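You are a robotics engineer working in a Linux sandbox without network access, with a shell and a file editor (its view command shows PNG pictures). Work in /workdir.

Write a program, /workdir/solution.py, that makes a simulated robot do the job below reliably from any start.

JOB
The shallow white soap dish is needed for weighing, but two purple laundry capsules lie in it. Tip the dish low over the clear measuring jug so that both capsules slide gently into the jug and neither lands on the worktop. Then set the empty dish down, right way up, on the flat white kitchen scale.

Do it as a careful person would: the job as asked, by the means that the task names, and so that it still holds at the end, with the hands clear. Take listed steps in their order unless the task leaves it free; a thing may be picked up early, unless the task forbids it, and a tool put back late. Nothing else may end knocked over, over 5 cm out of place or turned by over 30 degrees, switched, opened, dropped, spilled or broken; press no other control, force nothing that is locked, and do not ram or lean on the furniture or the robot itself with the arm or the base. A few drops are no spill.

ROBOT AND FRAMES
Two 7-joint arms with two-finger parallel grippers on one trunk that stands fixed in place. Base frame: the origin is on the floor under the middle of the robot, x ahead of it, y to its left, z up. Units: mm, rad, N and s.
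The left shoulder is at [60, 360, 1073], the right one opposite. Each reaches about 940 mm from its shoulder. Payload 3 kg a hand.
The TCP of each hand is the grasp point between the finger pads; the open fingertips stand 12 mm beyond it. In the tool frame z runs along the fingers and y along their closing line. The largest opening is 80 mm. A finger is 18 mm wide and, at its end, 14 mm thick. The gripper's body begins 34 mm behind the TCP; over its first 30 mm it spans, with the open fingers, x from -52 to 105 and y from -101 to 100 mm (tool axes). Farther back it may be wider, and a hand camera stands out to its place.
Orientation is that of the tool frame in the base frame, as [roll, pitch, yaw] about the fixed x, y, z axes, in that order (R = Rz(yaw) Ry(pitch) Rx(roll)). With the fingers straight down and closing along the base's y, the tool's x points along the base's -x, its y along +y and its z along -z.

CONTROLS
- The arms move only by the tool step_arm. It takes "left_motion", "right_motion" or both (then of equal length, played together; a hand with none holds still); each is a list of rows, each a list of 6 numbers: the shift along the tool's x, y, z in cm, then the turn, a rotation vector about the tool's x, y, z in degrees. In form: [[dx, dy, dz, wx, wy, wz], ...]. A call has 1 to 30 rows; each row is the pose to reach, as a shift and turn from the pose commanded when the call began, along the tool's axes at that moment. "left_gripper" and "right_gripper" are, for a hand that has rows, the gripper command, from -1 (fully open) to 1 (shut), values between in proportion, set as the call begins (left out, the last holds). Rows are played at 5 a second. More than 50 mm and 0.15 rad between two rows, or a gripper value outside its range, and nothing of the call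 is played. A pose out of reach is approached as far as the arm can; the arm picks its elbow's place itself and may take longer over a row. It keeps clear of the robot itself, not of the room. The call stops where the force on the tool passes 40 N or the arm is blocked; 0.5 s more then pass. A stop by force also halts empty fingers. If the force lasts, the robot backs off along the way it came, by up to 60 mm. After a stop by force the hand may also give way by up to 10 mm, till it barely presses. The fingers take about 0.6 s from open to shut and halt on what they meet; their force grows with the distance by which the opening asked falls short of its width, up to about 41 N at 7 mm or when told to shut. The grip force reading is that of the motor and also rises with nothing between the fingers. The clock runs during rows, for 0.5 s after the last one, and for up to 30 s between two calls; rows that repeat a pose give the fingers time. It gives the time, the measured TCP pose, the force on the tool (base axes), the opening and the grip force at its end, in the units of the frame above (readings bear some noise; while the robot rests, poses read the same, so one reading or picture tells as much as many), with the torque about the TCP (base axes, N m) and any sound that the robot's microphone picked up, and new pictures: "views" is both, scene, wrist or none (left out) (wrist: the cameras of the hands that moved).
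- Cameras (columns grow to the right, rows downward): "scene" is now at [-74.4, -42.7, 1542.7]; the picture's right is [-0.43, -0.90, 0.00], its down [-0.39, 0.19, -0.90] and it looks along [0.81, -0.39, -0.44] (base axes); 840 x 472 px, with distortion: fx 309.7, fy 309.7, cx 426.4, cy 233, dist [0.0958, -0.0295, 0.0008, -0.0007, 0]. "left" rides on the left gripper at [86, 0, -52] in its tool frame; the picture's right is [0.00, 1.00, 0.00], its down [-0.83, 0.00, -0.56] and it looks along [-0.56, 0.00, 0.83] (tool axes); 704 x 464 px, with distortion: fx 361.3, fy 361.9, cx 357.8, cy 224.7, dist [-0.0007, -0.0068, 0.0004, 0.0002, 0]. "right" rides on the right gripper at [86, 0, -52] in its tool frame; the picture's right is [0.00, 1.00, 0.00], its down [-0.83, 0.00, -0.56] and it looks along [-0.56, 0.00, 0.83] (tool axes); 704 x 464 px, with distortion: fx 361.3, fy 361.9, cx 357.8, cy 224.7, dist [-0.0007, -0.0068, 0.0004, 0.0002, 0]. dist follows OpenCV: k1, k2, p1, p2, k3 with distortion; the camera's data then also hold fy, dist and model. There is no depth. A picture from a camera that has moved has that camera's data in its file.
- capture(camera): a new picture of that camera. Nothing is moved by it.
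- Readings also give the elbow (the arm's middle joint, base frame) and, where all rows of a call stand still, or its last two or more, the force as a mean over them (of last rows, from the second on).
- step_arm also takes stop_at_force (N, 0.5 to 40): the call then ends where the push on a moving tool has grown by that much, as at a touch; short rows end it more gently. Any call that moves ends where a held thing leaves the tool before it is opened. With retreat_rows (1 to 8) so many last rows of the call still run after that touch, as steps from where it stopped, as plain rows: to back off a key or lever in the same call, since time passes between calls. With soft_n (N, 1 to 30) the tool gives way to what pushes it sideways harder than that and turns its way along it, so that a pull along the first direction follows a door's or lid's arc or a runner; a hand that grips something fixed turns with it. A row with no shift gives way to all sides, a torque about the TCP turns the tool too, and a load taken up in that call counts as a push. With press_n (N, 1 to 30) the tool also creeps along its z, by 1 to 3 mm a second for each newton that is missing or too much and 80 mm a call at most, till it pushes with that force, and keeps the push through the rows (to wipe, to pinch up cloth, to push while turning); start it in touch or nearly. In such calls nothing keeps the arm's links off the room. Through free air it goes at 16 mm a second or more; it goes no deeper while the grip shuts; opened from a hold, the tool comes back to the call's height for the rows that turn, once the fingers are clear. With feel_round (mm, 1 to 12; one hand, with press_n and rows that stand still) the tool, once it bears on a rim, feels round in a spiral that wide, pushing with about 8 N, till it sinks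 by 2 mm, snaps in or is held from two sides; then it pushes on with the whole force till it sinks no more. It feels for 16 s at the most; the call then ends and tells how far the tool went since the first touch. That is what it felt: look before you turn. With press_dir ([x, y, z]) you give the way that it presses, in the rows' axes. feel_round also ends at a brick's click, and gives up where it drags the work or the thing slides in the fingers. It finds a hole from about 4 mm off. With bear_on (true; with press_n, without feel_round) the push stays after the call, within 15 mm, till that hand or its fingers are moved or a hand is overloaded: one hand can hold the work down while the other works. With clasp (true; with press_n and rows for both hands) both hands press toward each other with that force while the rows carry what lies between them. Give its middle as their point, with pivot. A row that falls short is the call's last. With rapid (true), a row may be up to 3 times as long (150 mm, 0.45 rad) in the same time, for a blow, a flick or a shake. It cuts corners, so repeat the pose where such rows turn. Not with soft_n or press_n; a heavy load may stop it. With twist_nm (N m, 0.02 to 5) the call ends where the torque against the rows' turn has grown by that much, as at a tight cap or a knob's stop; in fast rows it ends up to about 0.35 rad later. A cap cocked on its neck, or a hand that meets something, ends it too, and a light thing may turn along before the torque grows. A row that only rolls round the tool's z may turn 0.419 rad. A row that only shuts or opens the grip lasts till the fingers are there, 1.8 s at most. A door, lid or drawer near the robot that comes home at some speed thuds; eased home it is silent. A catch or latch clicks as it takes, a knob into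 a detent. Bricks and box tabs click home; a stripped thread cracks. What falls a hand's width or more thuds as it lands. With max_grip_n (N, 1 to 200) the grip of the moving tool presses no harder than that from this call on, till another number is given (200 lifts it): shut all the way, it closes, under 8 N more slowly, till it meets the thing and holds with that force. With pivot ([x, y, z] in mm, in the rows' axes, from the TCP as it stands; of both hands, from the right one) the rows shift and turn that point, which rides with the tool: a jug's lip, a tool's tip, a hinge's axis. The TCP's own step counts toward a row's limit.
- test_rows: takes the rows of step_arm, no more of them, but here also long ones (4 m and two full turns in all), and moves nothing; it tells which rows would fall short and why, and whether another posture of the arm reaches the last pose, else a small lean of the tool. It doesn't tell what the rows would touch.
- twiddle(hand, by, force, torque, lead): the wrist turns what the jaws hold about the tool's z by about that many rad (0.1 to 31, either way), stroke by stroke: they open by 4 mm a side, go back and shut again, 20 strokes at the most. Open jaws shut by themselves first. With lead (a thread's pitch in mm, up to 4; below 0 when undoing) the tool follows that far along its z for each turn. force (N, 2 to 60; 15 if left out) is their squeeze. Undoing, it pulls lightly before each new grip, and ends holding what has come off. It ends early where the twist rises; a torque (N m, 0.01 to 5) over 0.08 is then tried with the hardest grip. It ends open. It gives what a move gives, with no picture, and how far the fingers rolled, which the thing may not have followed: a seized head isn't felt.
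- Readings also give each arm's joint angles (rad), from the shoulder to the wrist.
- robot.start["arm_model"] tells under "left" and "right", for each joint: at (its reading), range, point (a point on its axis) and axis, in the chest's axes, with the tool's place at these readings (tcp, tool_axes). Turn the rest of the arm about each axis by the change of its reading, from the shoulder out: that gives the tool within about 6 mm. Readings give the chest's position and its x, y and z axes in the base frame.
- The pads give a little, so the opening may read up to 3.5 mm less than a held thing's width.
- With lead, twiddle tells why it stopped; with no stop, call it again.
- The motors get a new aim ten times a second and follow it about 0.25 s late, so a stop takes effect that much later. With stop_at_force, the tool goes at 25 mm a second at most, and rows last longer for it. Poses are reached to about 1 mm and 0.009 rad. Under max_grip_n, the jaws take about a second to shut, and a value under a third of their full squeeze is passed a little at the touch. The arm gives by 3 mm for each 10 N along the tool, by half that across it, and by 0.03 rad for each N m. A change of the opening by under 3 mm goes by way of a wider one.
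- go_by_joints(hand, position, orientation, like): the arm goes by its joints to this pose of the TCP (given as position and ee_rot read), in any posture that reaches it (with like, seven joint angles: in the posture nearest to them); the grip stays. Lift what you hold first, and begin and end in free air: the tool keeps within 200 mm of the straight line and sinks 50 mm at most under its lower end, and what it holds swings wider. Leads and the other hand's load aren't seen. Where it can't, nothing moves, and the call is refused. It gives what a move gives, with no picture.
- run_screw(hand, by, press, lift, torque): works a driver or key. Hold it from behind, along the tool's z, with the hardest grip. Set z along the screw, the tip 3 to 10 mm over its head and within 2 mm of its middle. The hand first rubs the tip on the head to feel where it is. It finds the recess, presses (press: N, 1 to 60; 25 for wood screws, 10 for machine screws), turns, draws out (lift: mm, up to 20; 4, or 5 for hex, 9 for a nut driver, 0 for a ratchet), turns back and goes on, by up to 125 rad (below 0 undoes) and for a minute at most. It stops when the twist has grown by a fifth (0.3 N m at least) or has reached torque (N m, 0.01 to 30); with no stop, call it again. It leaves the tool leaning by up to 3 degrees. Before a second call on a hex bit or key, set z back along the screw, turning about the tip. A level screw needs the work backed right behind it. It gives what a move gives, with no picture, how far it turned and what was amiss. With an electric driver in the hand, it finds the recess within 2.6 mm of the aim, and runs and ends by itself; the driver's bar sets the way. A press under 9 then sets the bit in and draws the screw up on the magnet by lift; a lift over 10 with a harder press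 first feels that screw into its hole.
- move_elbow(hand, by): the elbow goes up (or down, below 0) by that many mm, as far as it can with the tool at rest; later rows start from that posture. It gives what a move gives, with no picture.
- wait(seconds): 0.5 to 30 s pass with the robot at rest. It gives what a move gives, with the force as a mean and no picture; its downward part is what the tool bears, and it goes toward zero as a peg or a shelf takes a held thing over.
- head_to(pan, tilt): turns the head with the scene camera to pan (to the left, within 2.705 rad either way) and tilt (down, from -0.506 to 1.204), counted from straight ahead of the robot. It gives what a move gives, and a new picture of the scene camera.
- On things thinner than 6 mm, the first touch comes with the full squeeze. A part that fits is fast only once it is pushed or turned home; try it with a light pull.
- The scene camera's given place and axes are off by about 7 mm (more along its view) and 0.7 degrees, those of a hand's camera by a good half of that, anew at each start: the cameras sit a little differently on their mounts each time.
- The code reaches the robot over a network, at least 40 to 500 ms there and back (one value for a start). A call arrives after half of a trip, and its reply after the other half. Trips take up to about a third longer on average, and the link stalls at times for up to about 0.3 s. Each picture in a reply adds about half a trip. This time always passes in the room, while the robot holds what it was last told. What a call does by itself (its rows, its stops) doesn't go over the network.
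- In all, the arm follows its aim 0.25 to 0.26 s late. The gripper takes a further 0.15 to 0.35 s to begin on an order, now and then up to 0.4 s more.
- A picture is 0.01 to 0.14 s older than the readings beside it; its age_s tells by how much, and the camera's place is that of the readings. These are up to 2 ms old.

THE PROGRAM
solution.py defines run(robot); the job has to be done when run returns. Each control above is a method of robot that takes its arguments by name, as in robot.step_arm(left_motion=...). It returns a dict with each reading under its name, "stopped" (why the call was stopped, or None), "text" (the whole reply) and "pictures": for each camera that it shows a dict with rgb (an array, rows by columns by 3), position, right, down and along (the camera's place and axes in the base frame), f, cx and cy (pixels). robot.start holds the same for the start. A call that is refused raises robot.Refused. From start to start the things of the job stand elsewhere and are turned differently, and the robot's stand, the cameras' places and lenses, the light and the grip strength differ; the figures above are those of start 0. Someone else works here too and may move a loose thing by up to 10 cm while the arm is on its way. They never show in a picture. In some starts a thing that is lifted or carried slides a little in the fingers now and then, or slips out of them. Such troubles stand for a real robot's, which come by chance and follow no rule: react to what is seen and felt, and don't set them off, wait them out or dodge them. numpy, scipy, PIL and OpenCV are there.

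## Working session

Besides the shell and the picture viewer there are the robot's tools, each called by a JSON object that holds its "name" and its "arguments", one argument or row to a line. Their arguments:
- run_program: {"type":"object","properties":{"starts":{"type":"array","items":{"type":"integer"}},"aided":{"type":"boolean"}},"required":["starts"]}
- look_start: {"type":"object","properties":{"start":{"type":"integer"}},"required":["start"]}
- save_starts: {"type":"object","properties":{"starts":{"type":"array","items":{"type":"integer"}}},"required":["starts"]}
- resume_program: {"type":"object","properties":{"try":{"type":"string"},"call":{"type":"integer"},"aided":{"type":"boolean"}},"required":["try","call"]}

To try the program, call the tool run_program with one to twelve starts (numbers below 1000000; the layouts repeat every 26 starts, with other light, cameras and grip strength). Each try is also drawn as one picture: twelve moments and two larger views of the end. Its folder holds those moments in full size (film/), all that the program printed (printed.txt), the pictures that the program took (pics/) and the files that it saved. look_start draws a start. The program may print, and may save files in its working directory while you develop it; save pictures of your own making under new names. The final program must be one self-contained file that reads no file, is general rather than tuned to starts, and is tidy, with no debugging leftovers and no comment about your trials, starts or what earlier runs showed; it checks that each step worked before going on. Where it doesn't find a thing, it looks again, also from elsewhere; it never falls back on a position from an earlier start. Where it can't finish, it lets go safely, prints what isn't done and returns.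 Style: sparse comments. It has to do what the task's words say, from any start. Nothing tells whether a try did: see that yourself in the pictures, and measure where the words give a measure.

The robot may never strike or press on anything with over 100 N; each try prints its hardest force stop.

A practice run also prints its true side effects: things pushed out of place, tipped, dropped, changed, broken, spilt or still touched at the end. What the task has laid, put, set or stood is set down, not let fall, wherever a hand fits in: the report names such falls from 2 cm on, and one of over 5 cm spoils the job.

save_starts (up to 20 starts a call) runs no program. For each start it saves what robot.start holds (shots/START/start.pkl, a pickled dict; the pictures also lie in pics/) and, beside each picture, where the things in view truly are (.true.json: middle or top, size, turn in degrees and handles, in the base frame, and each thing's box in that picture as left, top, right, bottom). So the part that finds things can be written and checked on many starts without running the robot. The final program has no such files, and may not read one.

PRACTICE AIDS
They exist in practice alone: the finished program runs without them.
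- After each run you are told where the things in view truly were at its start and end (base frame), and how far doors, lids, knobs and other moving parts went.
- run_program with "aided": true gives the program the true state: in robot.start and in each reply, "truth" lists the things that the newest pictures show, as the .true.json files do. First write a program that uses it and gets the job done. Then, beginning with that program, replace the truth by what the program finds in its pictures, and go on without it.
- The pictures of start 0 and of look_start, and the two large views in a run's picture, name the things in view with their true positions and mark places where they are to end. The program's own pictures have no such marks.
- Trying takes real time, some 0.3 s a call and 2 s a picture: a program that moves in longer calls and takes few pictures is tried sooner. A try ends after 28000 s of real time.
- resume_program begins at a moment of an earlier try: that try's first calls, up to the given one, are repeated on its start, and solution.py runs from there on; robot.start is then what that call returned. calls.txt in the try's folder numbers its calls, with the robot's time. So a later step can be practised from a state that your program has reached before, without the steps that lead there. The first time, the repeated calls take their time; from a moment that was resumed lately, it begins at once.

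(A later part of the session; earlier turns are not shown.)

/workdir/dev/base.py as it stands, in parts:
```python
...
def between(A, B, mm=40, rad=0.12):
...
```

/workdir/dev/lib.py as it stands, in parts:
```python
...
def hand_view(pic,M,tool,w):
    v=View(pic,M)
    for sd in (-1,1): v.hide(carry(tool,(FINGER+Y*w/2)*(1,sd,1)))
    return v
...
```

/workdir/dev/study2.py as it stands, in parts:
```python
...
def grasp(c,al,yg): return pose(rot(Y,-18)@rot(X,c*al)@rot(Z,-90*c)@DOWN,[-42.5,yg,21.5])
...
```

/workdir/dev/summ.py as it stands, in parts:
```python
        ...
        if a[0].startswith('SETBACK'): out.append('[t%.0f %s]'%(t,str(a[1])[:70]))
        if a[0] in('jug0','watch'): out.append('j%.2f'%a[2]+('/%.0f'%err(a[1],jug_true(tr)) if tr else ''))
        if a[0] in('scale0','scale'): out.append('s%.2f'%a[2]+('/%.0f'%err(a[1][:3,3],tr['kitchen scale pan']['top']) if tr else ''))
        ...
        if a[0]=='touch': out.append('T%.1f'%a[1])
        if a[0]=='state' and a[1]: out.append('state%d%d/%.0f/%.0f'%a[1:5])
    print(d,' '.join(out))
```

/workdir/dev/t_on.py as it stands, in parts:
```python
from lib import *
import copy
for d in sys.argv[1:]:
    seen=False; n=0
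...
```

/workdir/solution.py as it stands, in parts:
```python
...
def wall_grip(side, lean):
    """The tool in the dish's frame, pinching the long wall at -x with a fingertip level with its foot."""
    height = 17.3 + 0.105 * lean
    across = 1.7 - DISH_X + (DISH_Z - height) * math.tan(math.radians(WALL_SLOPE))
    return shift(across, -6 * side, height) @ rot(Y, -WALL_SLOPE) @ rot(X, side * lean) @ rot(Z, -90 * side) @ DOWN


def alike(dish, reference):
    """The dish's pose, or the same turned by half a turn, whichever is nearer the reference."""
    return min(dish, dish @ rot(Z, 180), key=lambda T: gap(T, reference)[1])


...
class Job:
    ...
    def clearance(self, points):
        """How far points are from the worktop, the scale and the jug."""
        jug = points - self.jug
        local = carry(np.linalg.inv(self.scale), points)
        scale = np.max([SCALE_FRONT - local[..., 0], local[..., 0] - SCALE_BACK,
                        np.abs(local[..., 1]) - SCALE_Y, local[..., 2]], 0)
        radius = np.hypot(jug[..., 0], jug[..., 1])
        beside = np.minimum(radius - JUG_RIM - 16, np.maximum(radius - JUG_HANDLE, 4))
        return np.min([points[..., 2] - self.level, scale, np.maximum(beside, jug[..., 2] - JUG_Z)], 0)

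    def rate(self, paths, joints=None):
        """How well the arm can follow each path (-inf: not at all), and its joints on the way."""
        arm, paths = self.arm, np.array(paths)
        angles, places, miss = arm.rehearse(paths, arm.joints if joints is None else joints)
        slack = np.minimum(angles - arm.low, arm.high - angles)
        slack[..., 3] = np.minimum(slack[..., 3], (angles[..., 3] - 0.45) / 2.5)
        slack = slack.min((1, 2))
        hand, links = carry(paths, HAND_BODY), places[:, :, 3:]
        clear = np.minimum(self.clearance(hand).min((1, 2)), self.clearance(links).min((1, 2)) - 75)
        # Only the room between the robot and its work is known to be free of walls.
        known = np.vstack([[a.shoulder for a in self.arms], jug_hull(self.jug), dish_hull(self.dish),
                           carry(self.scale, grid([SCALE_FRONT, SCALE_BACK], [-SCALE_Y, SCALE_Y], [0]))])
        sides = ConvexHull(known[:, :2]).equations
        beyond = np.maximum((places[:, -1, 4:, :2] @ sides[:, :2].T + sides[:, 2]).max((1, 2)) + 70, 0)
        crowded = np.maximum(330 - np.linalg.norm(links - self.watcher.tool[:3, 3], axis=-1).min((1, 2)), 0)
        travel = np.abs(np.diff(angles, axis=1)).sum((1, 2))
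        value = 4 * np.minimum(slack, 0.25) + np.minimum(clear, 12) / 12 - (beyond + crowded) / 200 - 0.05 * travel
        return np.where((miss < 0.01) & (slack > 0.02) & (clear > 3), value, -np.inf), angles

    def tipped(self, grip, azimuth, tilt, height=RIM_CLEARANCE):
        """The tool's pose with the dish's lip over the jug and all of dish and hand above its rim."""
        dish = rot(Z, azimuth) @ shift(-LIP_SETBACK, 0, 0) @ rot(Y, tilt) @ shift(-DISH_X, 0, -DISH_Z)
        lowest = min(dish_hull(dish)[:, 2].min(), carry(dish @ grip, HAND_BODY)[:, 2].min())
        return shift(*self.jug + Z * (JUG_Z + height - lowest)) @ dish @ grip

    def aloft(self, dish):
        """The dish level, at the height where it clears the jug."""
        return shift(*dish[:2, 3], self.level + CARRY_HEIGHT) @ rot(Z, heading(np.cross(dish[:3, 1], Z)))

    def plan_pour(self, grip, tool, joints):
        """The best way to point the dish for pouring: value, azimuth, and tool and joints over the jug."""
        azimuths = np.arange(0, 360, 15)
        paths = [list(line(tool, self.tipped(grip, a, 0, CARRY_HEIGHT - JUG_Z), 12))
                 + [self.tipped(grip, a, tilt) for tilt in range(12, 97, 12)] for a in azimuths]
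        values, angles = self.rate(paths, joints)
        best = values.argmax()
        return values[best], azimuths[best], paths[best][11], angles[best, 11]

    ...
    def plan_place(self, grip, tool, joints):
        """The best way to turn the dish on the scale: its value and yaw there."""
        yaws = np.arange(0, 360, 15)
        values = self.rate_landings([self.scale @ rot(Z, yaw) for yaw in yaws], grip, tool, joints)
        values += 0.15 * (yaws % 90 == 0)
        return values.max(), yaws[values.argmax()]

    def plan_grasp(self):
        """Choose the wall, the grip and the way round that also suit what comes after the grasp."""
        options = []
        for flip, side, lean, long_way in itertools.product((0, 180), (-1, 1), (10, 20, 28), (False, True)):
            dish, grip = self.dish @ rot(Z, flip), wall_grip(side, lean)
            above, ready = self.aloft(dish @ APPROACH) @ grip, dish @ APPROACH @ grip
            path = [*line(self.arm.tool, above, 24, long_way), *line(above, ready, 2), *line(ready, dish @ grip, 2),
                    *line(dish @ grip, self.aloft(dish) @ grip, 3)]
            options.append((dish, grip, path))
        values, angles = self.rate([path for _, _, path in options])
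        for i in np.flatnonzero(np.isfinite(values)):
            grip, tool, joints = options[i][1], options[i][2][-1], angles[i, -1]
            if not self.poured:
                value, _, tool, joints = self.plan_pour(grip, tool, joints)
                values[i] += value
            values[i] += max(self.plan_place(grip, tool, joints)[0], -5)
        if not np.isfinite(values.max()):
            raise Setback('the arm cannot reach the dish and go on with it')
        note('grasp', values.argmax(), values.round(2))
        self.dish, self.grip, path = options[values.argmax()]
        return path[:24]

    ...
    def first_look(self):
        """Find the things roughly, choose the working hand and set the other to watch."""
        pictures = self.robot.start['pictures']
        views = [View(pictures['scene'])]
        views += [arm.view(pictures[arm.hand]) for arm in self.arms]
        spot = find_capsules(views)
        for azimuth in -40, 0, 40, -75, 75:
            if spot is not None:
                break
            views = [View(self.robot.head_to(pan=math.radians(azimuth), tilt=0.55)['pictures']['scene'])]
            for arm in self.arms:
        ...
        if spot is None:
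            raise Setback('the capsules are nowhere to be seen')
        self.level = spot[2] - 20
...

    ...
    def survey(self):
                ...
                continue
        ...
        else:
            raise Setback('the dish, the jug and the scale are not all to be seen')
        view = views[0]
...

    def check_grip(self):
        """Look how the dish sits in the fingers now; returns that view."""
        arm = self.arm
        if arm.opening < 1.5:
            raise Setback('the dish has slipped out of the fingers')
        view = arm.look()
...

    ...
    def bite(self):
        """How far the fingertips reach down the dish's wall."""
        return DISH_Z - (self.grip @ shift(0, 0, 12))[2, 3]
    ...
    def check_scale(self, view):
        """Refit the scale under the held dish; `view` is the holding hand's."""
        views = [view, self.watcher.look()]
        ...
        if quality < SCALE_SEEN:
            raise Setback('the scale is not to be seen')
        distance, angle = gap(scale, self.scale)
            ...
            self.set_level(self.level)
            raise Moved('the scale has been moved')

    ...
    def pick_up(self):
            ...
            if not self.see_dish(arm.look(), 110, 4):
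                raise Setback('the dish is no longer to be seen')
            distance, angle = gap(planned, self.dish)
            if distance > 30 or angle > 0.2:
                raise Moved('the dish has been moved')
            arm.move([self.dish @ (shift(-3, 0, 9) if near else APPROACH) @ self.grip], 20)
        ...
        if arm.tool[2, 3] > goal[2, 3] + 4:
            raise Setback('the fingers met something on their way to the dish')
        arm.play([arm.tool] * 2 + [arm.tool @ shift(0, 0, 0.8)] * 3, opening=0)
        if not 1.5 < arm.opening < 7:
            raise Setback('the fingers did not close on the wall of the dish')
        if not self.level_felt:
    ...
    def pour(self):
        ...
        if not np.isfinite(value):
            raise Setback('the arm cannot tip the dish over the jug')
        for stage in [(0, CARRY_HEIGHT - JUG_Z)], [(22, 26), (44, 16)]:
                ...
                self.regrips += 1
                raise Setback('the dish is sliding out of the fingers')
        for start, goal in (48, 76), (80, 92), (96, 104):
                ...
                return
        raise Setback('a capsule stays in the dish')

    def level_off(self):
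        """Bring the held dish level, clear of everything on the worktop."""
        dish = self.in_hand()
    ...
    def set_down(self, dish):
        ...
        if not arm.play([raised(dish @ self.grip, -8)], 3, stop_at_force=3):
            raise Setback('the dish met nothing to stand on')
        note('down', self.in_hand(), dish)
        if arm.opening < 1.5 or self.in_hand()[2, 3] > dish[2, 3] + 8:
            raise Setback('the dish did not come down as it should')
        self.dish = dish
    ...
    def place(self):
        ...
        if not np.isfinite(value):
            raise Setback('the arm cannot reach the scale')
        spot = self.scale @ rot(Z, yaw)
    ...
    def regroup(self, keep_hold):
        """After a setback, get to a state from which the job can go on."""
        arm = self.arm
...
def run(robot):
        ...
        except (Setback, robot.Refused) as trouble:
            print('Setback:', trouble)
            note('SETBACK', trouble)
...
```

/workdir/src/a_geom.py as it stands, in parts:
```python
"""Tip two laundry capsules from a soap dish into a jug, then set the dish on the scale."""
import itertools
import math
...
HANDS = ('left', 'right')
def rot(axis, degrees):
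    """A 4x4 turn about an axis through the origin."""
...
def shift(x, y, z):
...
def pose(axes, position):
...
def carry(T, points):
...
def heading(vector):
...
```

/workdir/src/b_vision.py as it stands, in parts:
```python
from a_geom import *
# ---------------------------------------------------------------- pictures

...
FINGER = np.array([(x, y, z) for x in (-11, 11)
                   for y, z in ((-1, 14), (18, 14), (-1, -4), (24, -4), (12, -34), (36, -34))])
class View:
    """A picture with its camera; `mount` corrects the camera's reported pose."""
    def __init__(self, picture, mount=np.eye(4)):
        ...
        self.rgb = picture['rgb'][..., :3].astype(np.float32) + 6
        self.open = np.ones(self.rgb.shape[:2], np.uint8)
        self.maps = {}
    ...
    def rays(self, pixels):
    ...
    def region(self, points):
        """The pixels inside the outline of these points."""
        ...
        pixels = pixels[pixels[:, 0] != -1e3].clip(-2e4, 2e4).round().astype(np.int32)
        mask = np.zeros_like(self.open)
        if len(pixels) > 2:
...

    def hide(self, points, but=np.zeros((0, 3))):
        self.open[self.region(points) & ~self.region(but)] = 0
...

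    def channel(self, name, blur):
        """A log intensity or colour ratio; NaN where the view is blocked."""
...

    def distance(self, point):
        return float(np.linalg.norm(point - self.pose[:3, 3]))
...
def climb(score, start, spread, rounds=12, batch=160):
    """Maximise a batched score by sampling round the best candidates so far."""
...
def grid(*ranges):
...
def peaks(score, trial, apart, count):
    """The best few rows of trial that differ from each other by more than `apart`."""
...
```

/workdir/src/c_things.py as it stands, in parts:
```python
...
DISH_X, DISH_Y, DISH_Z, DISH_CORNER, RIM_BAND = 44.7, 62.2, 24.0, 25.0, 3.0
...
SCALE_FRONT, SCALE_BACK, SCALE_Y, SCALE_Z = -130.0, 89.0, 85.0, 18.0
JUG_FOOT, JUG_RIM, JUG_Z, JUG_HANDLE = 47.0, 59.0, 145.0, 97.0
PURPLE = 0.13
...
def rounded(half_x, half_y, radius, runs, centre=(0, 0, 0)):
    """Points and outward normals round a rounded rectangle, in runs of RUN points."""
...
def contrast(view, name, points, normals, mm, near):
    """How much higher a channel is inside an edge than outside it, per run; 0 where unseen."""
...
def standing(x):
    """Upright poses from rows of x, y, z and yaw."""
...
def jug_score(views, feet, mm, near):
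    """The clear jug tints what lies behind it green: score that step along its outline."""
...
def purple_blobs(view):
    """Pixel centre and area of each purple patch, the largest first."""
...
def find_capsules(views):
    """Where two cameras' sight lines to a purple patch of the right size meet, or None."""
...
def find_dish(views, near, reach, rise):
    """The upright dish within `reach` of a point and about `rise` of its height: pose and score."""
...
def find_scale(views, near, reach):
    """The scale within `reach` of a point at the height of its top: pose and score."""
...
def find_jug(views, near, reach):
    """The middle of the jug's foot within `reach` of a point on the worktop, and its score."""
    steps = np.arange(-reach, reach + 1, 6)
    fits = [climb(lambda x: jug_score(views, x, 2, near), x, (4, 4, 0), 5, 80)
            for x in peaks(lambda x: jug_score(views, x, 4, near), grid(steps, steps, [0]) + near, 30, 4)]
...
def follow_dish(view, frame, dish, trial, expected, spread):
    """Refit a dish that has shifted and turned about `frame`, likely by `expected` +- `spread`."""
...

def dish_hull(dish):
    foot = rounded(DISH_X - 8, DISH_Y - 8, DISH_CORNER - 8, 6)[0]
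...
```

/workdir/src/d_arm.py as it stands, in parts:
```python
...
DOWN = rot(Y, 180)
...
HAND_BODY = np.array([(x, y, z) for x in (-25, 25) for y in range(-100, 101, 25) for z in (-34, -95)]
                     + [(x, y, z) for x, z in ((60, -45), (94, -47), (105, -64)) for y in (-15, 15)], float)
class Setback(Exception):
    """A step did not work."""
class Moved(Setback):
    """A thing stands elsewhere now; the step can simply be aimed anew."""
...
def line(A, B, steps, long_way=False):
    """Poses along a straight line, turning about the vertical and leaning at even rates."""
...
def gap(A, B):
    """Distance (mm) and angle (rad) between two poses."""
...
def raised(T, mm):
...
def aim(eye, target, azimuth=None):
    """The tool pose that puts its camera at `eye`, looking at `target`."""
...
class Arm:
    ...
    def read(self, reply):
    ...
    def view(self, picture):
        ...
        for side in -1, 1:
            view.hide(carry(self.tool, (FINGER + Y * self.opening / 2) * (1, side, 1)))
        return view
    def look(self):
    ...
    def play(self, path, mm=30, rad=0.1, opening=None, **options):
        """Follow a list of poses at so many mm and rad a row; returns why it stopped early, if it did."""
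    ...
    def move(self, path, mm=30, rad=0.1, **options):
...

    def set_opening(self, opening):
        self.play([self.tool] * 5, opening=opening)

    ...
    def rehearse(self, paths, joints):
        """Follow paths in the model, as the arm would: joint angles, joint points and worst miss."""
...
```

```bash
cd /workdir && sed -i 's/np.array(j\[.centre.\])-10\*/np.array(j["centre"])-15*/' dev/lib.py && python3 - <<'EOF'
def sub(t,a,b,n=1):
    assert t.count(a)>=1,a
    return t.replace(a,b) if n==0 else t.replace(a,b,n)
p='src/a_geom.py'; t=open(p).read(); t=sub(t,'import itertools','import copy\nimport itertools'); open(p,'w').write(t)
p='src/b_vision.py'; t=open(p).read()
t=sub(t,"np.ones(self.rgb.shape[:2], np.uint8)","np.ones(self.rgb.shape[:2], bool)")
t=sub(t,"np.zeros_like(self.open)","np.zeros(self.open.shape, np.uint8)")
a=t.index("    def hide"); b=t.index("    def channel")
t=t[:a]+'''    def without(self, points, but=np.zeros((0, 3))):
        """This view with the outline of some points blanked, save for that of some others."""
        view = copy.copy(self)
        view.open, view.maps = self.open & (~self.region(points) | self.region(but)), {}
        return view

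'''+t[b:]
t=sub(t,"    def distance(self",'''    def on_plane(self, pixel, height):
        ray, eye = self.rays([pixel])[0], self.pose[:3, 3]
        return eye + ray * (height - eye[2]) / min(ray[2], -0.01)

    def distance(self''')
open(p,'w').write(t)
p='src/d_arm.py'; t=open(p).read()
t=sub(t,"view.hide(carry(self.tool, (FINGER","view = view.without(carry(self.tool, (FINGER")
t=sub(t,'''    def set_opening(self, opening):
        self.play([self.tool] * 5, opening=opening)''','''    def set_opening(self, opening, **options):
        self.play([self.tool] * 5, opening=opening, **options)''')
open(p,'w').write(t)
p='src/c_things.py'; t=open(p).read()
t=sub(t,"47.0, 59.0, 145.0, 97.0","47.5, 59.5, 145.0, 102.0\nCAPSULE_SIDE, CAPSULE_Z = 38.5, 19.0")
t=sub(t,"jug_score(views, x, 2, near), x, (4, 4, 0), 5, 80)","jug_score(views, x, 2.5, near), x, (4, 4, 0), 5, 80)")
a=t.index("def dish_hull")
t=t[:a]+'''def find_capsule(view, near):
    """A capsule lying at about this point: the pose of its underside."""
    points, normals = rounded(CAPSULE_SIDE / 2, CAPSULE_SIDE / 2, 7, 12, CAPSULE_Z / 2 * Z)

    def score(x):
        poses = standing(x)
        turned = normals @ np.swapaxes(poses[:, :3, :3], 1, 2)
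        return np.tanh(contrast(view, 'purple', carry(poses, points), turned, 2, near) / 0.2).mean(-1)

    steps = np.arange(-30, 31, 3)
    x = peaks(score, grid(steps, steps, [0], np.arange(0, 90, 10)) + np.r_[near, 0], 0, 1)[0]
    x, quality = climb(score, x, (2, 2, 0, 5), 6)
    return standing(x[None])[0], quality


def purple_spots(view, height):
    """Place and area (square mm) of each purple patch, taken to lie at a height."""
    spots = [(view.on_plane(pixel, height), area) for pixel, area in purple_blobs(view)]
    return [(spot, area * (view.distance(spot) / view.lens[0, 0]) ** 2) for spot, area in spots]


def purple_area(view, hull):
    """Square mm of purple within the outline of these points."""
    mask = cv2.morphologyEx((view.channel('purple', 1.0) > PURPLE).astype(np.uint8), cv2.MORPH_OPEN, np.ones((5, 5)))
    return mask[view.region(hull)].sum() * (view.distance(hull.mean(0)) / view.lens[0, 0]) ** 2


def dish_hull(dish, height=DISH_Z):
    foot = rounded(DISH_X - 8, DISH_Y - 8, DISH_CORNER - 8, 6)[0]
    rim = rounded(DISH_X, DISH_Y, DISH_CORNER, 6)[0]
    return carry(dish, np.vstack([foot, rim + DISH_Z * Z, rim + height * Z]))


def jug_hull(foot, height=JUG_Z):
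    radii = {z: np.interp(z, (0, JUG_Z), (JUG_FOOT, JUG_RIM)) for z in (0, height)}
    return foot + np.vstack([rounded(r, r, r, 6, z * Z)[0] for z, r in radii.items()])


def scale_hull(scale, margin=0):
    return carry(scale, grid([SCALE_FRONT - margin, SCALE_BACK + margin],
                             [-SCALE_Y - margin, SCALE_Y + margin], [-SCALE_Z, 0]))


def box_distance(frame, points, low, high):
    """How far points are outside a box with these corners in a frame."""
    local = carry(np.linalg.inv(frame), points)
    return np.maximum(low - local, local - high).max(-1)
'''
open(p,'w').write(t)
EOF
cat > src/e_job.py <<'EOF'
from d_arm import *
# ---------------------------------------------------------------- the job

APPROACH = shift(-22, 0, 66)
WALL_SLOPE = 18
CARRY_HEIGHT = JUG_Z + 32
PINCH = 12
SAFE_BITE = 9
LIP_SETBACK = 27
RIM_CLEARANCE = 10
ATTEMPTS = 14
DISH_SEEN, ON_PAN_SEEN, HELD_SEEN, SCALE_SEEN, JUG_SEEN, CAPSULE_SEEN = 2.3, 1.3, 1.0, 0.3, 0.42, 0.25


def wall_grip(side, lean):
    """The tool in the dish's frame, pinching the long wall at -x with a fingertip level with its foot."""
    height = 17.3 + 0.105 * lean
    across = 1.7 - DISH_X + (DISH_Z - height) * math.tan(math.radians(WALL_SLOPE))
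    return shift(across, -6 * side, height) @ rot(Y, -WALL_SLOPE) @ rot(X, side * lean) @ rot(Z, -90 * side) @ DOWN


def alike(dish, reference):
    """The dish's pose, or the same turned by half a turn, whichever is nearer the reference."""
    return min(dish, dish @ rot(Z, 180), key=lambda T: gap(T, reference)[1])


def level_at(dish, height):
    return shift(*dish[:2, 3], height) @ rot(Z, heading(np.cross(dish[:3, 1], Z)))


def note(*a):
    pass


class Job:
    def __init__(self, robot):
        self.robot = robot
        self.arms = [Arm(robot, hand) for hand in HANDS]
        self.arm = self.watcher = None
        self.dish = self.home = self.scale = self.jug = self.watched = self.level = None
        self.grip = self.pinch = self.slide = None
        self.level_known = self.holding = self.poured = self.placed = self.in_jug = self.spilt = False
        self.strays = []
        self.regrips = self.gatherings = 0

    # -- planning

    def scale_distance(self, points):
        return box_distance(self.scale, points, (SCALE_FRONT, -SCALE_Y, -np.inf), (SCALE_BACK, SCALE_Y, 0))

    def clearance(self, points):
        """How far points are from the worktop, the scale and the jug."""
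        jug = points - self.jug
        radius = np.hypot(jug[..., 0], jug[..., 1])
        beside = np.minimum(radius - JUG_RIM - 16, np.maximum(radius - JUG_HANDLE, 4))
        return np.min([jug[..., 2], self.scale_distance(points), np.maximum(beside, jug[..., 2] - JUG_Z)], 0)

    def rate(self, paths, joints=None):
        """How well the arm can follow each path (-inf: not at all), and its joints on the way."""
        arm, paths = self.arm, np.array(paths)
        angles, places, miss = arm.rehearse(paths, arm.joints if joints is None else joints)
        slack = np.minimum(angles - arm.low, arm.high - angles)
        slack[..., 3] = np.minimum(slack[..., 3], (angles[..., 3] - 0.45) / 2.5)
        slack = slack.min((1, 2))
        hand, links = carry(paths, HAND_BODY), places[:, :, 3:]
        clear = np.minimum(self.clearance(hand).min((1, 2)), self.clearance(links).min((1, 2)) - 75)
        # Only the room between the robot and its work is known to be free of walls.
        known = np.vstack([[a.shoulder for a in self.arms], jug_hull(self.jug), dish_hull(self.dish),
                           scale_hull(self.scale)])
        sides = ConvexHull(known[:, :2]).equations
        beyond = np.maximum((places[:, -1, 4:, :2] @ sides[:, :2].T + sides[:, 2]).max((1, 2)) + 70, 0)
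        crowded = np.maximum(330 - np.linalg.norm(links - self.watcher.tool[:3, 3], axis=-1).min((1, 2)), 0)
        travel = np.abs(np.diff(angles, axis=1)).sum((1, 2))
        value = 4 * np.minimum(slack, 0.25) + np.minimum(clear, 12) / 12 - (beyond + crowded) / 200 - 0.05 * travel
        return np.where((miss < 0.01) & (slack > 0.02) & (clear > 3), value, -np.inf), angles

    def tipped(self, grip, azimuth, tilt, height=RIM_CLEARANCE):
        """The tool's pose with the dish's lip over the jug and all of dish and hand above its rim."""
        dish = rot(Z, azimuth) @ shift(-LIP_SETBACK, 0, 0) @ rot(Y, tilt) @ shift(-DISH_X, 0, -DISH_Z)
        lowest = min(dish_hull(dish)[:, 2].min(), carry(dish @ grip, HAND_BODY)[:, 2].min())
        return shift(*self.jug + Z * (JUG_Z + height - lowest)) @ dish @ grip

    def aloft(self, dish):
        """The dish level, at the height where it clears the jug."""
        return level_at(dish, self.level + CARRY_HEIGHT)

    def plan_pour(self, grip, tool, joints):
        """The best way to point the dish for pouring: value, azimuth, and tool and joints over the jug."""
        azimuths = np.arange(0, 360, 15)
        paths = [list(line(tool, self.tipped(grip, a, 0, CARRY_HEIGHT - JUG_Z), 12))
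                 + [self.tipped(grip, a, tilt) for tilt in range(12, 97, 12)] for a in azimuths]
        values, angles = self.rate(paths, joints)
        best = values.argmax()
        return values[best], azimuths[best], paths[best][11], angles[best, 11]

    def rate_landings(self, spots, grip, tool, joints):
        return self.rate([[*line(tool, self.aloft(spot) @ grip, 12), *line(self.aloft(spot) @ grip, spot @ grip, 4)]
                          for spot in spots], joints)[0]

    def plan_place(self, grip, tool, joints):
        """The best way to turn the dish on the scale: its value and yaw there."""
        yaws = np.arange(0, 360, 15)
        values = self.rate_landings([self.scale @ rot(Z, yaw) for yaw in yaws], grip, tool, joints)
        values += 0.15 * (yaws % 90 == 0)
        return values.max(), yaws[values.argmax()]

    def plan_grasp(self):
        """Choose the wall, the grip and the way round that also suit what comes after the grasp."""
        options = []
        for flip, side, lean, long_way in itertools.product((0, 180), (-1, 1), (10, 20, 28), (False, True)):
            dish, grip = self.dish @ rot(Z, flip), wall_grip(side, lean)
            above, ready = self.aloft(dish @ APPROACH) @ grip, dish @ APPROACH @ grip
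            path = [*line(self.arm.tool, above, 24, long_way), *line(above, ready, 2), *line(ready, dish @ grip, 2),
                    *line(dish @ grip, self.aloft(dish) @ grip, 3)]
            options.append((dish, grip, path))
        values, angles = self.rate([path for _, _, path in options])
        for i in np.flatnonzero(np.isfinite(values)):
            grip, tool, joints = options[i][1], options[i][2][-1], angles[i, -1]
            if not self.poured:
                value, _, tool, joints = self.plan_pour(grip, tool, joints)
                values[i] += value
            values[i] += max(self.plan_place(grip, tool, joints)[0], -5)
        if not np.isfinite(values.max()):
            raise Setback('the arm cannot reach the dish and go on with it')
        note('grasp', values.argmax(), values.round(2))
        self.dish, self.grip, path = options[values.argmax()]
        return path[:24]

    def plan_gather(self, capsule, berth, others):
        """The way to above a capsule, the tool's poses on it and at its berth, and the height between."""
        options = []
        for turn, lean, flip, height, long_way in itertools.product(
                (0, 90, 180, 270), (0, -20, 20), (-90, 90), (60, CARRY_HEIGHT), (False, True)):
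            grip = shift(0, 0, 17) @ rot(Y, lean) @ DOWN
            pick, drop = capsule @ rot(Z, turn) @ grip, berth @ rot(Z, flip) @ grip
            tips = carry(pick, grid([-9, 9], [-41, -27, 27, 41], [12]))
            room = min(self.scale_distance(tips).min(), np.linalg.norm(tips[:, None] - others, axis=-1).min(), 8)
            path = [*line(self.arm.tool, raised(pick, CARRY_HEIGHT), 16, long_way),
                    *line(raised(pick, CARRY_HEIGHT), pick, 4),
                    *line(raised(pick, height), raised(drop, height), 10), *line(raised(drop, height), drop, 4)]
            options.append((path, pick, drop, height, room / 3 - abs(lean) / 80 - height / 400))
        values = self.rate([option[0] for option in options])[0] + [option[4] for option in options]
        if not np.isfinite(values.max()):
            raise Setback('the arm cannot reach a spilt capsule')
        path, pick, drop, height, _ = options[values.argmax()]
        return path[:16], pick, drop, height

    # -- looking

    def first_look(self):
        """Find the things roughly, choose the working hand and set the other to watch."""
        pictures = self.robot.start['pictures']
        views = [View(pictures['scene'])] + [arm.view(pictures[arm.hand]) for arm in self.arms]
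        spot = find_capsules(views)
        for azimuth in -40, 0, 40, -75, 75:
            if spot is not None:
                break
            views = [View(self.robot.head_to(pan=math.radians(azimuth), tilt=0.55)['pictures']['scene'])]
            for arm in self.arms:
                arm.play([shift(*arm.tool[:3, 3]) @ rot(Z, azimuth) @ DOWN])
                views.append(arm.look())
            spot = find_capsules(views)
        if spot is None:
            raise Setback('the capsules are nowhere to be seen')
        self.level = spot[2] - 20
        self.dish = find_dish(views, spot - 20 * Z, 25, 4)[0]
        self.scale = find_scale(views, spot, 400)[0]
        self.jug = find_jug(views, spot - 20 * Z, 400)[0]
        self.arm, self.watcher = sorted(self.arms, key=lambda arm: np.linalg.norm(arm.shoulder - spot))
        post = self.watcher.shoulder * (1, 0.55, 0) + (230, 0, self.level + 440)
        self.watcher.play([aim(post, (2 * self.jug + self.scale[:3, 3]) / 3 + 60 * Z)], 45, 0.13)
        note('first', self.dish, self.scale, self.jug)

    def set_level(self, level):
        self.level = self.jug[2] = level
        self.scale[2, 3] = level + SCALE_Z

    def look_at(self, target, distance, turn=0):
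        """Take the working hand to a viewpoint on the target, as steep as it can reach, and look."""
        arm = self.arm
        azimuth = heading(target - arm.shoulder) + turn
        goals = [aim(target - distance * (rot(Z, azimuth) @ rot(Y, pitch))[:3, 0], target) for pitch in (68, 58, 48, 38)]
        paths = [line(arm.tool, goal, 16, long_way) for goal in goals for long_way in (False, True)]
        values = self.rate(paths)[0] - 0.15 * np.arange(len(paths))
        arm.play(paths[values.argmax()] if np.isfinite(values.max()) else [arm.tool], 45, 0.13, opening=80)
        return arm.look()

    def see_dish(self, view, reach, rise):
        """Look for the dish on the scale and near where it was; False if it is not seen."""
        # The scale's own edges and display would pass for a rim.
        pan = carry(self.scale, rounded(SCALE_BACK - 6, SCALE_Y - 6, 15, 6)[0])
        view = view.without(scale_hull(self.scale, 5), but=pan)
        dish, quality = find_dish([view], self.scale[:3, 3], 40, 0)
        note('onpan', dish, quality)
        if quality < ON_PAN_SEEN:
            dish, quality = find_dish([view], np.r_[self.dish[:2, 3], self.level], reach, rise)
            note('dish', dish, quality)
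            leans = grid([-4, 0, 4], [-4, 0, 4], [0, 5, 10], np.arange(-12, 13, 4), np.arange(-16, 17, 4), [0])
            leaning, _, better = follow_dish(view, raised(dish, DISH_Z), dish, leans, 0, np.full(6, 8.0))
            note('leaning', leaning, better)
            if leaning[2, 2] < 0.997 and better > quality + 0.2:
                dish, quality = leaning, better
            if quality < DISH_SEEN:
                return False
        self.dish = alike(dish, self.dish)
        return True

    def loaded(self, view, dish):
        note('purple', purple_area(view, dish_hull(dish)))
        return purple_area(view, dish_hull(dish)) > 150

    def survey(self):
        """Find all the things from near by, from further viewpoints if need be."""
        for turn, distance, reach in (0, 400, 130), (-30, 440, 200), (30, 440, 260):
            view = self.look_at(0.4 * self.dish[:3, 3] + 0.6 * self.jug + 50 * Z, distance, turn)
            afar = self.watcher.look()
            scale, quality = find_scale([view, afar], np.r_[self.dish[:2, 3], self.level + SCALE_Z], 400)
            note('scale0', scale, quality)
            if quality < SCALE_SEEN:
                continue
            self.scale = scale
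            self.set_level(self.level if self.level_known else scale[2, 3] - SCALE_Z)
            if not self.see_dish(view, reach, 4 if self.level_known else 9):
                continue
            self.set_level(self.level if self.level_known else self.dish[2, 3])
            centre = np.r_[self.dish[:2, 3], self.level]
            self.jug, quality = find_jug([view], centre, 400)
            note('jug0', self.jug, quality)
            if quality > JUG_SEEN:
                self.watched = find_jug([afar], self.jug, 0)
                return self.take_stock(view)
            self.jug = find_jug([view, afar], centre, 400)[0]
        raise Setback('the dish, the jug and the scale are not all to be seen')

    def take_stock(self, view):
        """See where the capsules are and how far the job has come."""
        self.poured = not self.loaded(view, self.dish)
        self.placed = self.poured and np.hypot(*(self.dish - self.scale)[:2, 3]) < 30
        bottom = jug_hull(self.jug, 50)
        self.in_jug = purple_area(view, bottom) > 400
        spots = purple_spots(view.without(bottom).without(dish_hull(self.dish, 38)), self.level + CAPSULE_Z / 2)
        self.strays = [spot for spot, area in spots if 300 < area < 5000 and np.linalg.norm(spot - self.jug) < 450]
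        self.spilt |= bool(self.strays)
        note('state', self.poured, self.placed, purple_area(view, bottom), len(self.strays), *self.watched, spots)

    def check_grip(self):
        """Look how the dish sits in the fingers now; returns that view."""
        arm = self.arm
        if arm.opening < 1.5:
            raise Setback('the dish has slipped out of the fingers')
        view = arm.look()
        slides = self.slide + grid(np.arange(-12, 13, 2), [0], np.arange(-6, 11, 2), [0], np.arange(-20, 21, 2), [0])
        dish, slide, quality = follow_dish(view, arm.tool, arm.tool @ np.linalg.inv(self.pinch), slides,
                                           self.slide, np.array([3, 0.7, 3, 1.5, 4, 0.7]))
        if quality > HELD_SEEN:
            self.grip, self.slide = np.linalg.inv(dish) @ arm.tool, slide * (1, 0, 1, 0, 1, 0)
        note('held', dish, quality, slide, self.bite())
        return view

    def in_hand(self):
        return self.arm.tool @ np.linalg.inv(self.grip)

    def bite(self):
        """How far the fingertips reach down the dish's wall."""
        return DISH_Z - (self.grip @ shift(0, 0, 12))[2, 3]

    def check_jug(self):
        """Have the watching hand confirm that the jug stands as it did at the survey."""
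        view = self.watcher.look()
        place, quality = find_jug([view], self.watched[0], 0)
        note('watch', place, quality, np.linalg.norm(place - self.watched[0]), quality / self.watched[1])
        if np.linalg.norm(place - self.watched[0]) > 18 or quality < 0.65 * self.watched[1]:
            self.jug = find_jug([view], self.jug, 120)[0]
            raise Setback('the jug is no longer where it was')

    def check_scale(self, view):
        """Refit the scale under the held dish; `view` is the holding hand's."""
        views = [view.without(dish_hull(self.in_hand())) for view in (view, self.watcher.look())]
        scale, quality = find_scale(views, self.scale[:3, 3], 120)
        note('scale', scale, quality)
        if quality < SCALE_SEEN:
            raise Setback('the scale is not to be seen')
        distance, angle = gap(scale, self.scale)
        if distance > 18 or angle > 0.2:
            self.scale = scale
            self.set_level(self.level)
            raise Moved('the scale has been moved')

    # -- the steps

    def pick_up(self):
        arm = self.arm
        arm.move(self.plan_grasp(), 45, 0.13, opening=PINCH)
        for stand_off in APPROACH, shift(-3, 0, 9):
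            planned = self.dish
            if not self.see_dish(arm.look(), 110, 4):
                raise Setback('the dish is no longer to be seen')
            distance, angle = gap(planned, self.dish)
            if distance > 30 or angle > 0.3:
                raise Moved('the dish has been moved')
            arm.move([self.dish @ stand_off @ self.grip], 20)
        goal = self.dish @ self.grip
        arm.play([goal @ shift(0, 0, 2)], 2, stop_at_force=3)
        note('touch', arm.tool[2, 3] - goal[2, 3])
        if arm.tool[2, 3] > goal[2, 3] + 4:
            raise Setback('the fingers met something on their way to the dish')
        arm.play([arm.tool] * 2 + [arm.tool @ shift(0, 0, 0.8)] * 3, opening=0, max_grip_n=200)
        if not 1.5 < arm.opening < 7:
            raise Setback('the fingers did not close on the wall of the dish')
        if not self.level_known:
            self.set_level(self.dish[2, 3])
            self.level_known, self.home = True, self.dish
        self.holding, self.placed, self.pinch, self.slide = True, False, self.grip, np.zeros(6)
        arm.move([raised(arm.tool, CARRY_HEIGHT)], 20)

    def pour(self):
        arm = self.arm
        self.check_grip()
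        value, azimuth = self.plan_pour(self.grip, arm.tool, arm.joints)[:2]
        note('pour', value, azimuth)
        if not np.isfinite(value):
            raise Setback('the arm cannot tip the dish over the jug')
        for stage in [(0, CARRY_HEIGHT - JUG_Z)], [(22, 26), (44, 16)]:
            arm.move([self.tipped(self.grip, azimuth, *step) for step in stage], 20, 0.09)
            self.check_jug()
            self.check_grip()
            if self.bite() < SAFE_BITE and self.regrips < 2:
                self.regrips += 1
                raise Setback('the dish is sliding out of the fingers')
        for start, goal in (48, 76), (80, 92), (96, 104):
            path = [self.tipped(self.grip, azimuth, tilt) for tilt in range(start, goal + 1, 2)]
            arm.move(path + path[-1:] * 2, 10, 0.04)
            self.poured = not self.loaded(self.check_grip(), self.in_hand())
            if self.poured:
                return self.level_off()
        raise Setback('a capsule stays in the dish')

    def level_off(self):
        """Bring the held dish level, clear of everything on the worktop."""
        dish = self.in_hand()
        path = []
        for T in line(dish, self.aloft(dish), 8):
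            lowest = min(dish_hull(T)[:, 2].min(), carry(T @ self.grip, HAND_BODY)[:, 2].min())
            path.append(raised(T @ self.grip, max(self.level + CARRY_HEIGHT - lowest, 0) * (T[2, 2] < 0.95)))
        self.arm.move(path, 25, 0.14)

    def set_down(self, spot, check=lambda view: None):
        """Stand the held dish at a spot; `check` gets the hand's views on the way down."""
        arm = self.arm
        arm.move([self.aloft(spot) @ self.grip], 30, 0.12)
        for height in 35, 10:
            check(self.check_grip())
            arm.move([raised(spot, height) @ self.grip], 25)
        if not arm.play([raised(spot, -8) @ self.grip], 3, stop_at_force=3):
            raise Setback('the dish met nothing to stand on')
        note('down', self.in_hand(), spot)
        if arm.opening < 1.5 or self.in_hand()[2, 3] > spot[2, 3] + 8:
            raise Setback('the dish did not come down as it should')
        arm.play([arm.tool] + [raised(arm.tool, 1.5)] * 4, opening=PINCH)
        self.dish, self.holding = spot, False
        self.withdraw()

    def withdraw(self):
        """Take the empty fingers back along their length, then above the jug."""
        arm = self.arm
        back = arm.tool @ shift(0, 0, -30)
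        arm.move([back], 12)
        arm.move([raised(back, max(self.level + CARRY_HEIGHT + 50 - back[2, 3], 0))], 35)

    def place(self):
        value, yaw = self.plan_place(self.grip, self.arm.tool, self.arm.joints)
        note('place', value, yaw)
        if not np.isfinite(value):
            raise Setback('the arm cannot reach the scale')
        self.set_down(self.scale @ rot(Z, yaw), self.check_scale)

    def put_back(self):
        """Stand the held dish on the worktop, at or near its first place."""
        moves = grid(np.arange(-60, 61, 20), np.arange(-60, 61, 20), [0])
        spots = [shift(*move) @ alike(self.home, self.dish) for move in moves]
        room = np.array([self.clearance(carry(spot, rounded(DISH_X, DISH_Y, DISH_CORNER, 8, 15 * Z)[0])).min()
                         for spot in spots])
        values = np.maximum(self.rate_landings(spots, self.grip, self.arm.tool, self.arm.joints), -20)
        self.set_down(spots[np.argmax(values + room - np.linalg.norm(moves, axis=1) / 20)])

    def gather(self):
        """Lay a spilt capsule back into the dish."""
        arm = self.arm
        self.gatherings += 1
        spot = self.strays[0]
        view = self.look_at(0.7 * spot + 0.3 * self.dish[:3, 3], 300)
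        support = self.level + SCALE_Z * (self.scale_distance(spot[None])[0] < 0)
        capsule, quality = find_capsule(view.without(dish_hull(self.dish)), np.r_[spot[:2], support])
        note('capsule', capsule, quality)
        if quality < CAPSULE_SEEN:
            raise Setback('a spilt capsule is no longer to be seen')
        berths = [self.dish @ shift(0, y, 9) for y in (-28, 28)]
        berth = min(berths, key=lambda T: purple_area(view, carry(T, grid([-35, 35], [-25, 25], [10]))))
        others = [carry(self.dish, rounded(DISH_X, DISH_Y, DISH_CORNER, 20, 6 * Z)[0])]
        others += [stray + rounded(r, r, r, 4)[0] - 4 * Z for stray in self.strays[1:] for r in (10, 22)]
        way, pick, drop, height = self.plan_gather(capsule, berth, np.vstack(others))
        arm.move(way, 45, 0.13, opening=54)
        arm.move([raised(pick, 40)], 25)
        arm.move([pick], 5, stop_at_force=4)
        arm.set_opening(0, max_grip_n=8)
        note('gathered', arm.opening)
        if arm.opening < 12:
            raise Setback('the fingers did not close on the capsule')
        arm.move([raised(pick, height), raised(drop, height), raised(drop, 25)], 20)
        arm.play([raised(drop, -6)], 3, stop_at_force=3)
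        note('laid', arm.tool[2, 3] - drop[2, 3], arm.opening)
        arm.set_opening(arm.opening + 8, max_grip_n=200)
        self.withdraw()

    def regroup(self, keep_hold):
        """After a setback, get to a state from which the job can go on."""
        arm = self.arm
        if self.holding and arm.opening > 1.5:
            self.level_off()
            if not keep_hold:
                self.put_back()
        elif arm is not None:
            if self.holding:
                self.dish, self.holding = level_at(self.in_hand(), self.level), False
            if arm.tool[2, 3] < self.level + CARRY_HEIGHT:
                arm.set_opening(max(arm.opening + 4, PINCH), max_grip_n=200)
                self.withdraw()

    def advance(self):
        """Do the next part of the job; True once the survey shows nothing more to do."""
        if self.arm is None:
            self.first_look()
        if not self.holding:
            self.survey()
            if self.strays and self.gatherings < 4:
                self.gather()
                return False
            if self.placed:
                return True
            self.pick_up()
        if not self.poured:
            self.pour()
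        self.place()
        return False

    def report(self):
        if self.spilt:
            print('A capsule fell outside the jug on the way.')
        if self.strays or not (self.poured and self.in_jug):
            print('Not done: the capsules are not both in the jug.')
        if not self.placed:
            print('Not done: the empty dish was not seen standing on the scale.')
        if self.placed and self.in_jug and not self.strays:
            print('The capsules are in the jug and the empty dish stands on the scale.')


def run(robot):
    job = Job(robot)
    trouble = None
    for attempt in range(ATTEMPTS, -3, -1):
        try:
            if trouble:
                job.regroup(keep_hold=isinstance(trouble, Moved) and attempt > 0)
                trouble = None
            if attempt <= 0 or job.advance():
                break
        except (Setback, robot.Refused) as error:
            print('Setback:', error)
            note('SETBACK', error)
            trouble = error
    job.report()
EOF
python3 - <<'EOF'
import re
p='/workdir/dev/lib.py'; t=open(p).read(); t=t.replace("for sd in (-1,1): v.hide(","for sd in (-1,1): v=v.without("); open(p,'w').write(t)
p='/workdir/dev/summ.py'; t=open(p).read()
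t=t.replace("if a[0] in('jug0','watch'):","if a[0]=='watch': out.append('w%.2f/%.0f'%(a[4],a[3]))\n        if a[0]=='leaning' and a[1][2,2]<0.997: out.append('lean%.0f:%.1f'%(np.degrees(np.arccos(a[1][2,2])),a[2]))\n        if a[0] in('capsule','gathered','laid'): out.append(a[0]+'%.2f'%a[-1]+('/%.1f'%a[1] if a[0]=='laid' else ''))\n        if a[0]=='jug0':")
t=t.replace("if a[0]=='state' and a[1]:","if a[0]=='state' and (a[1] or a[4]):")
open(p,'w').write(t)
EOF
cat > dev/x_trouble.py <<'EOF'


_plain = _run
def _run(robot):
    """Practice only: stage a trouble, then let the normal loop deal with it."""
    global Job
    job = Job(robot); job.first_look(); job.survey(); arm = job.arm
    kind = KIND[int(round(job.dish[0, 3] + job.dish[1, 3])) % len(KIND)] if not isinstance(KIND, str) else KIND
    rng = np.random.default_rng(int(abs(job.dish[0, 3]) * 100))
    note('SETBACK', 'STAGE ' + kind)
    if kind == 'spill':
        job.pick_up(); home = job.dish
        def tip(t, h=8):
            d = home @ shift(-15, 0, 0) @ rot(Y, t) @ shift(-DISH_X, 0, -DISH_Z)
            low = min(dish_hull(d)[:, 2].min(), carry(d @ job.grip, HAND_BODY)[:, 2].min())
            return raised(d @ job.grip, job.level + h - low)
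        arm.play([tip(0, 40)] + [tip(t, 25) for t in range(10, 91, 5)], 20, 0.07)
        arm.play([raised(arm.tool, 40)]); job.level_off()
        job.set_down(home @ shift(-85, rng.uniform(-15, 15), 0) @ rot(Z, rng.uniform(-15, 15)))
    if kind == 'lean':
        job.pick_up(); home = job.dish
        spot = alike(job.scale, home); spot = job.scale @ shift(rng.uniform(-40, 0), -SCALE_Y - rng.uniform(15, 35), 0) @ np.linalg.inv(job.scale) @ spot
        job.set_down(spot)
    if kind == 'scale':
        job.pick_up(); job.pour(); job.scale = job.scale @ shift(rng.uniform(-60, 0), -60, 0) @ rot(Z, 20)
    if kind == 'jug':
        d = job.scale[:3, :3] @ (-40, 45, 0); job.pick_up(); job.jug = job.jug + d; job.watched = (job.watched[0] + d, job.watched[1])
    if kind == 'dish':
        job.dish = job.dish @ shift(30, 70, 0) @ rot(Z, 15); job.survey, keep = (lambda: setattr(job, 'survey', keep)), job.survey
    Job = lambda robot: job
    _plain(robot)
EOF
(cat dev/x_trouble.py; echo "KIND = 'spill'") > dev/x_tmp.py; python3 dev/build.py dev dev/x_tmp.py
```

```text
(no output)
```

{"name": "run_program", "arguments": {
  "starts": [41,42,54],
  "aided": true
}}

```text
start 41: the program ran to its end; ended at 427 s after 169 calls; force stops 0; side effects: soap dish broken; soap dish doesn't lie flat; picture: runs/014_start41/film.png
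truly, at the start (base frame, mm): soap dish middle [586.0, -204.0, 922.0], turned 45.0 degrees; measuring jug middle [698.0, -325.0, 982.0], turned 36.0 degrees; laundry capsule middle [571.0, -220.0, 929.0], turned 45.0 degrees; laundry capsule middle [602.0, -189.0, 929.0], turned 45.0 degrees; kitchen scale pan top [783.0, -118.0, 928.0], turned -135.0 degrees
truly, at the end (base frame, mm): soap dish middle [-5398.0, 6468.0, -60006.0], turned 64.0 degrees; measuring jug middle [704.0, -369.0, 982.0], turned 28.0 degrees; laundry capsule middle [581.0, -250.0, 928.0], turned 87.0 degrees; laundry capsule middle [371.0, -372.0, 919.0], turned 135.0 degrees; kitchen scale pan top [784.0, -118.0, 928.0], turned -135.0 degrees; kitchen scale tare button middle [671.0, -84.0, 929.0], slid to -0.0 (shut 0.0, open 2.0)
truly, parts that move: kitchen scale tare button slides from 0 (shut) to 2 (open) mm: -0 at the start, -0 to -0 on the way, -0 at the end; top laundry counter drawer slides from 0 (shut) to 475 (open) mm: 0 at the start, 0 to 0 on the way, 0 at the end; second laundry counter drawer slides from 0 (shut) to 475 (open) mm: 0 at the start, 0 to 0 on the way, 0 at the end; tap spout turns from 0 (shut) to 60 (open) degrees: 0 at the start, 0 to 0 on the way, 0 at the end
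Setback: stopped in row 10 (right hand): the held thing left the tool; the commanded pose is now the measured one
Setback: stopped in row 8 (right hand): the force on the tool changed by as much as was asked; the commanded pose now lies on the row's line, as far along as the tool got
Setback: stopped in row 9 (right hand): the held thing left the tool; the commanded pose is now the measured one
Setback: the dish is no longer to be seen
Setback: the dish is no longer to be seen
Setback: the dish has been moved
Setback: the dish has been moved
Setback: the dish is no longer to be seen
Setback: the dish is no longer to be seen
Setback: the dish is no longer to be seen
Setback: the dish has been moved
Setback: the dish is no longer to be seen
Setback: the dish is no longer to be seen
A capsule fell outside the jug on the way.
Not done: the capsules are not both in the jug.
Not done: the empty dish was not seen standing on the scale.

start 42: the program ran to its end; ended at 43 s after 16 calls; force stops 0; side effects: soap dish tipped; soap dish is still touched; picture: runs/014_start42/film.png
truly, at the start (base frame, mm): soap dish middle [679.0, -169.0, 922.0], turned 45.0 degrees; measuring jug middle [779.0, -315.0, 982.0], turned 132.0 degrees; laundry capsule middle [664.0, -185.0, 929.0], turned 45.0 degrees; laundry capsule middle [695.0, -154.0, 929.0], turned 45.0 degrees; kitchen scale pan top [876.0, -83.0, 928.0], turned -135.0 degrees
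truly, at the end (base frame, mm): soap dish middle [659.0, -141.0, 1042.0], turned 45.0 degrees; measuring jug middle [787.0, -320.0, 982.0], turned 132.0 degrees; laundry capsule middle [706.0, -233.0, 919.0], turned 21.0 degrees; laundry capsule middle [746.0, -174.0, 919.0], turned 34.0 degrees; kitchen scale pan top [876.0, -83.0, 928.0], turned -135.0 degrees; kitchen scale tare button middle [764.0, -48.0, 929.0], slid to -0.0 (shut 0.0, open 2.0); kitchen scale middle [863.0, -70.0, 919.0], turned -135.0 degrees; top laundry counter drawer middle [864.0, -164.0, 780.0], slid to 0.0 (shut 0.0, open 475.0); sponge middle [969.0, -417.0, 926.0]
truly, parts that move: kitchen scale tare button slides from 0 (shut) to 2 (open) mm: -0 at the start, -0 to -0 on the way, -0 at the end; top laundry counter drawer slides from 0 (shut) to 475 (open) mm: 0 at the start, 0 to 0 on the way, 0 at the end; second laundry counter drawer slides from 0 (shut) to 475 (open) mm: 0 at the start, 0 to 0 on the way, 0 at the end
~~~~~~~~~~~^^
  File "solution.py", line 888, in level_off
    self.arm.move(path, 25, 0.14)
    ~~~~~~~~~~~~~^^^^^^^^^^^^^^^^
  File "solution.py", line 511, in move
    raise Setback(stopped or 'the %s arm fell short of its aim' % self.hand)
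<run_path>.Setback: the right arm fell short of its aim

start 54: the program ran to its end; ended at 152 s after 70 calls; force stops 0; side effects: none; picture: runs/014_start54/film.png
truly, at the start (base frame, mm): soap dish middle [535.0, 170.0, 922.0], turned 90.0 degrees; measuring jug middle [694.0, 144.0, 982.0], turned 93.0 degrees; laundry capsule middle [535.0, 148.0, 929.0], turned 90.0 degrees; laundry capsule middle [535.0, 192.0, 929.0], turned 90.0 degrees; kitchen scale pan top [613.0, 370.0, 928.0], turned -90.0 degrees
truly, at the end (base frame, mm): soap dish middle [615.0, 369.0, 940.0], turned 90.0 degrees; measuring jug middle [722.0, 140.0, 982.0], turned 93.0 degrees; laundry capsule middle [605.0, 130.0, 919.0], turned 58.0 degrees; laundry capsule middle [565.0, 222.0, 928.0], turned -151.0 degrees; kitchen scale pan top [613.0, 370.0, 928.0], turned -90.0 degrees; kitchen scale tare button middle [509.0, 315.0, 929.0], slid to -0.0 (shut 0.0, open 2.0); kitchen scale middle [595.0, 370.0, 919.0], turned -90.0 degrees; scrubbing brush middle [811.0, 433.0, 952.0], turned -100.0 degrees
truly, parts that move: kitchen scale tare button slides from 0 (shut) to 2 (open) mm: -0 at the start, -0 to -0 on the way, -0 at the end; top laundry counter drawer slides from 0 (shut) to 475 (open) mm: 0 at the start, 0 to 0 on the way, 0 at the end; second laundry counter drawer slides from 0 (shut) to 475 (open) mm: 0 at the start, 0 to 0 on the way, 0 at the end
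Setback: the arm cannot reach a spilt capsule
Setback: the arm cannot reach a spilt capsule
Setback: the arm cannot reach a spilt capsule
Setback: the arm cannot reach a spilt capsule
A capsule fell outside the jug on the way.
Not done: the capsules are not both in the jug.
```

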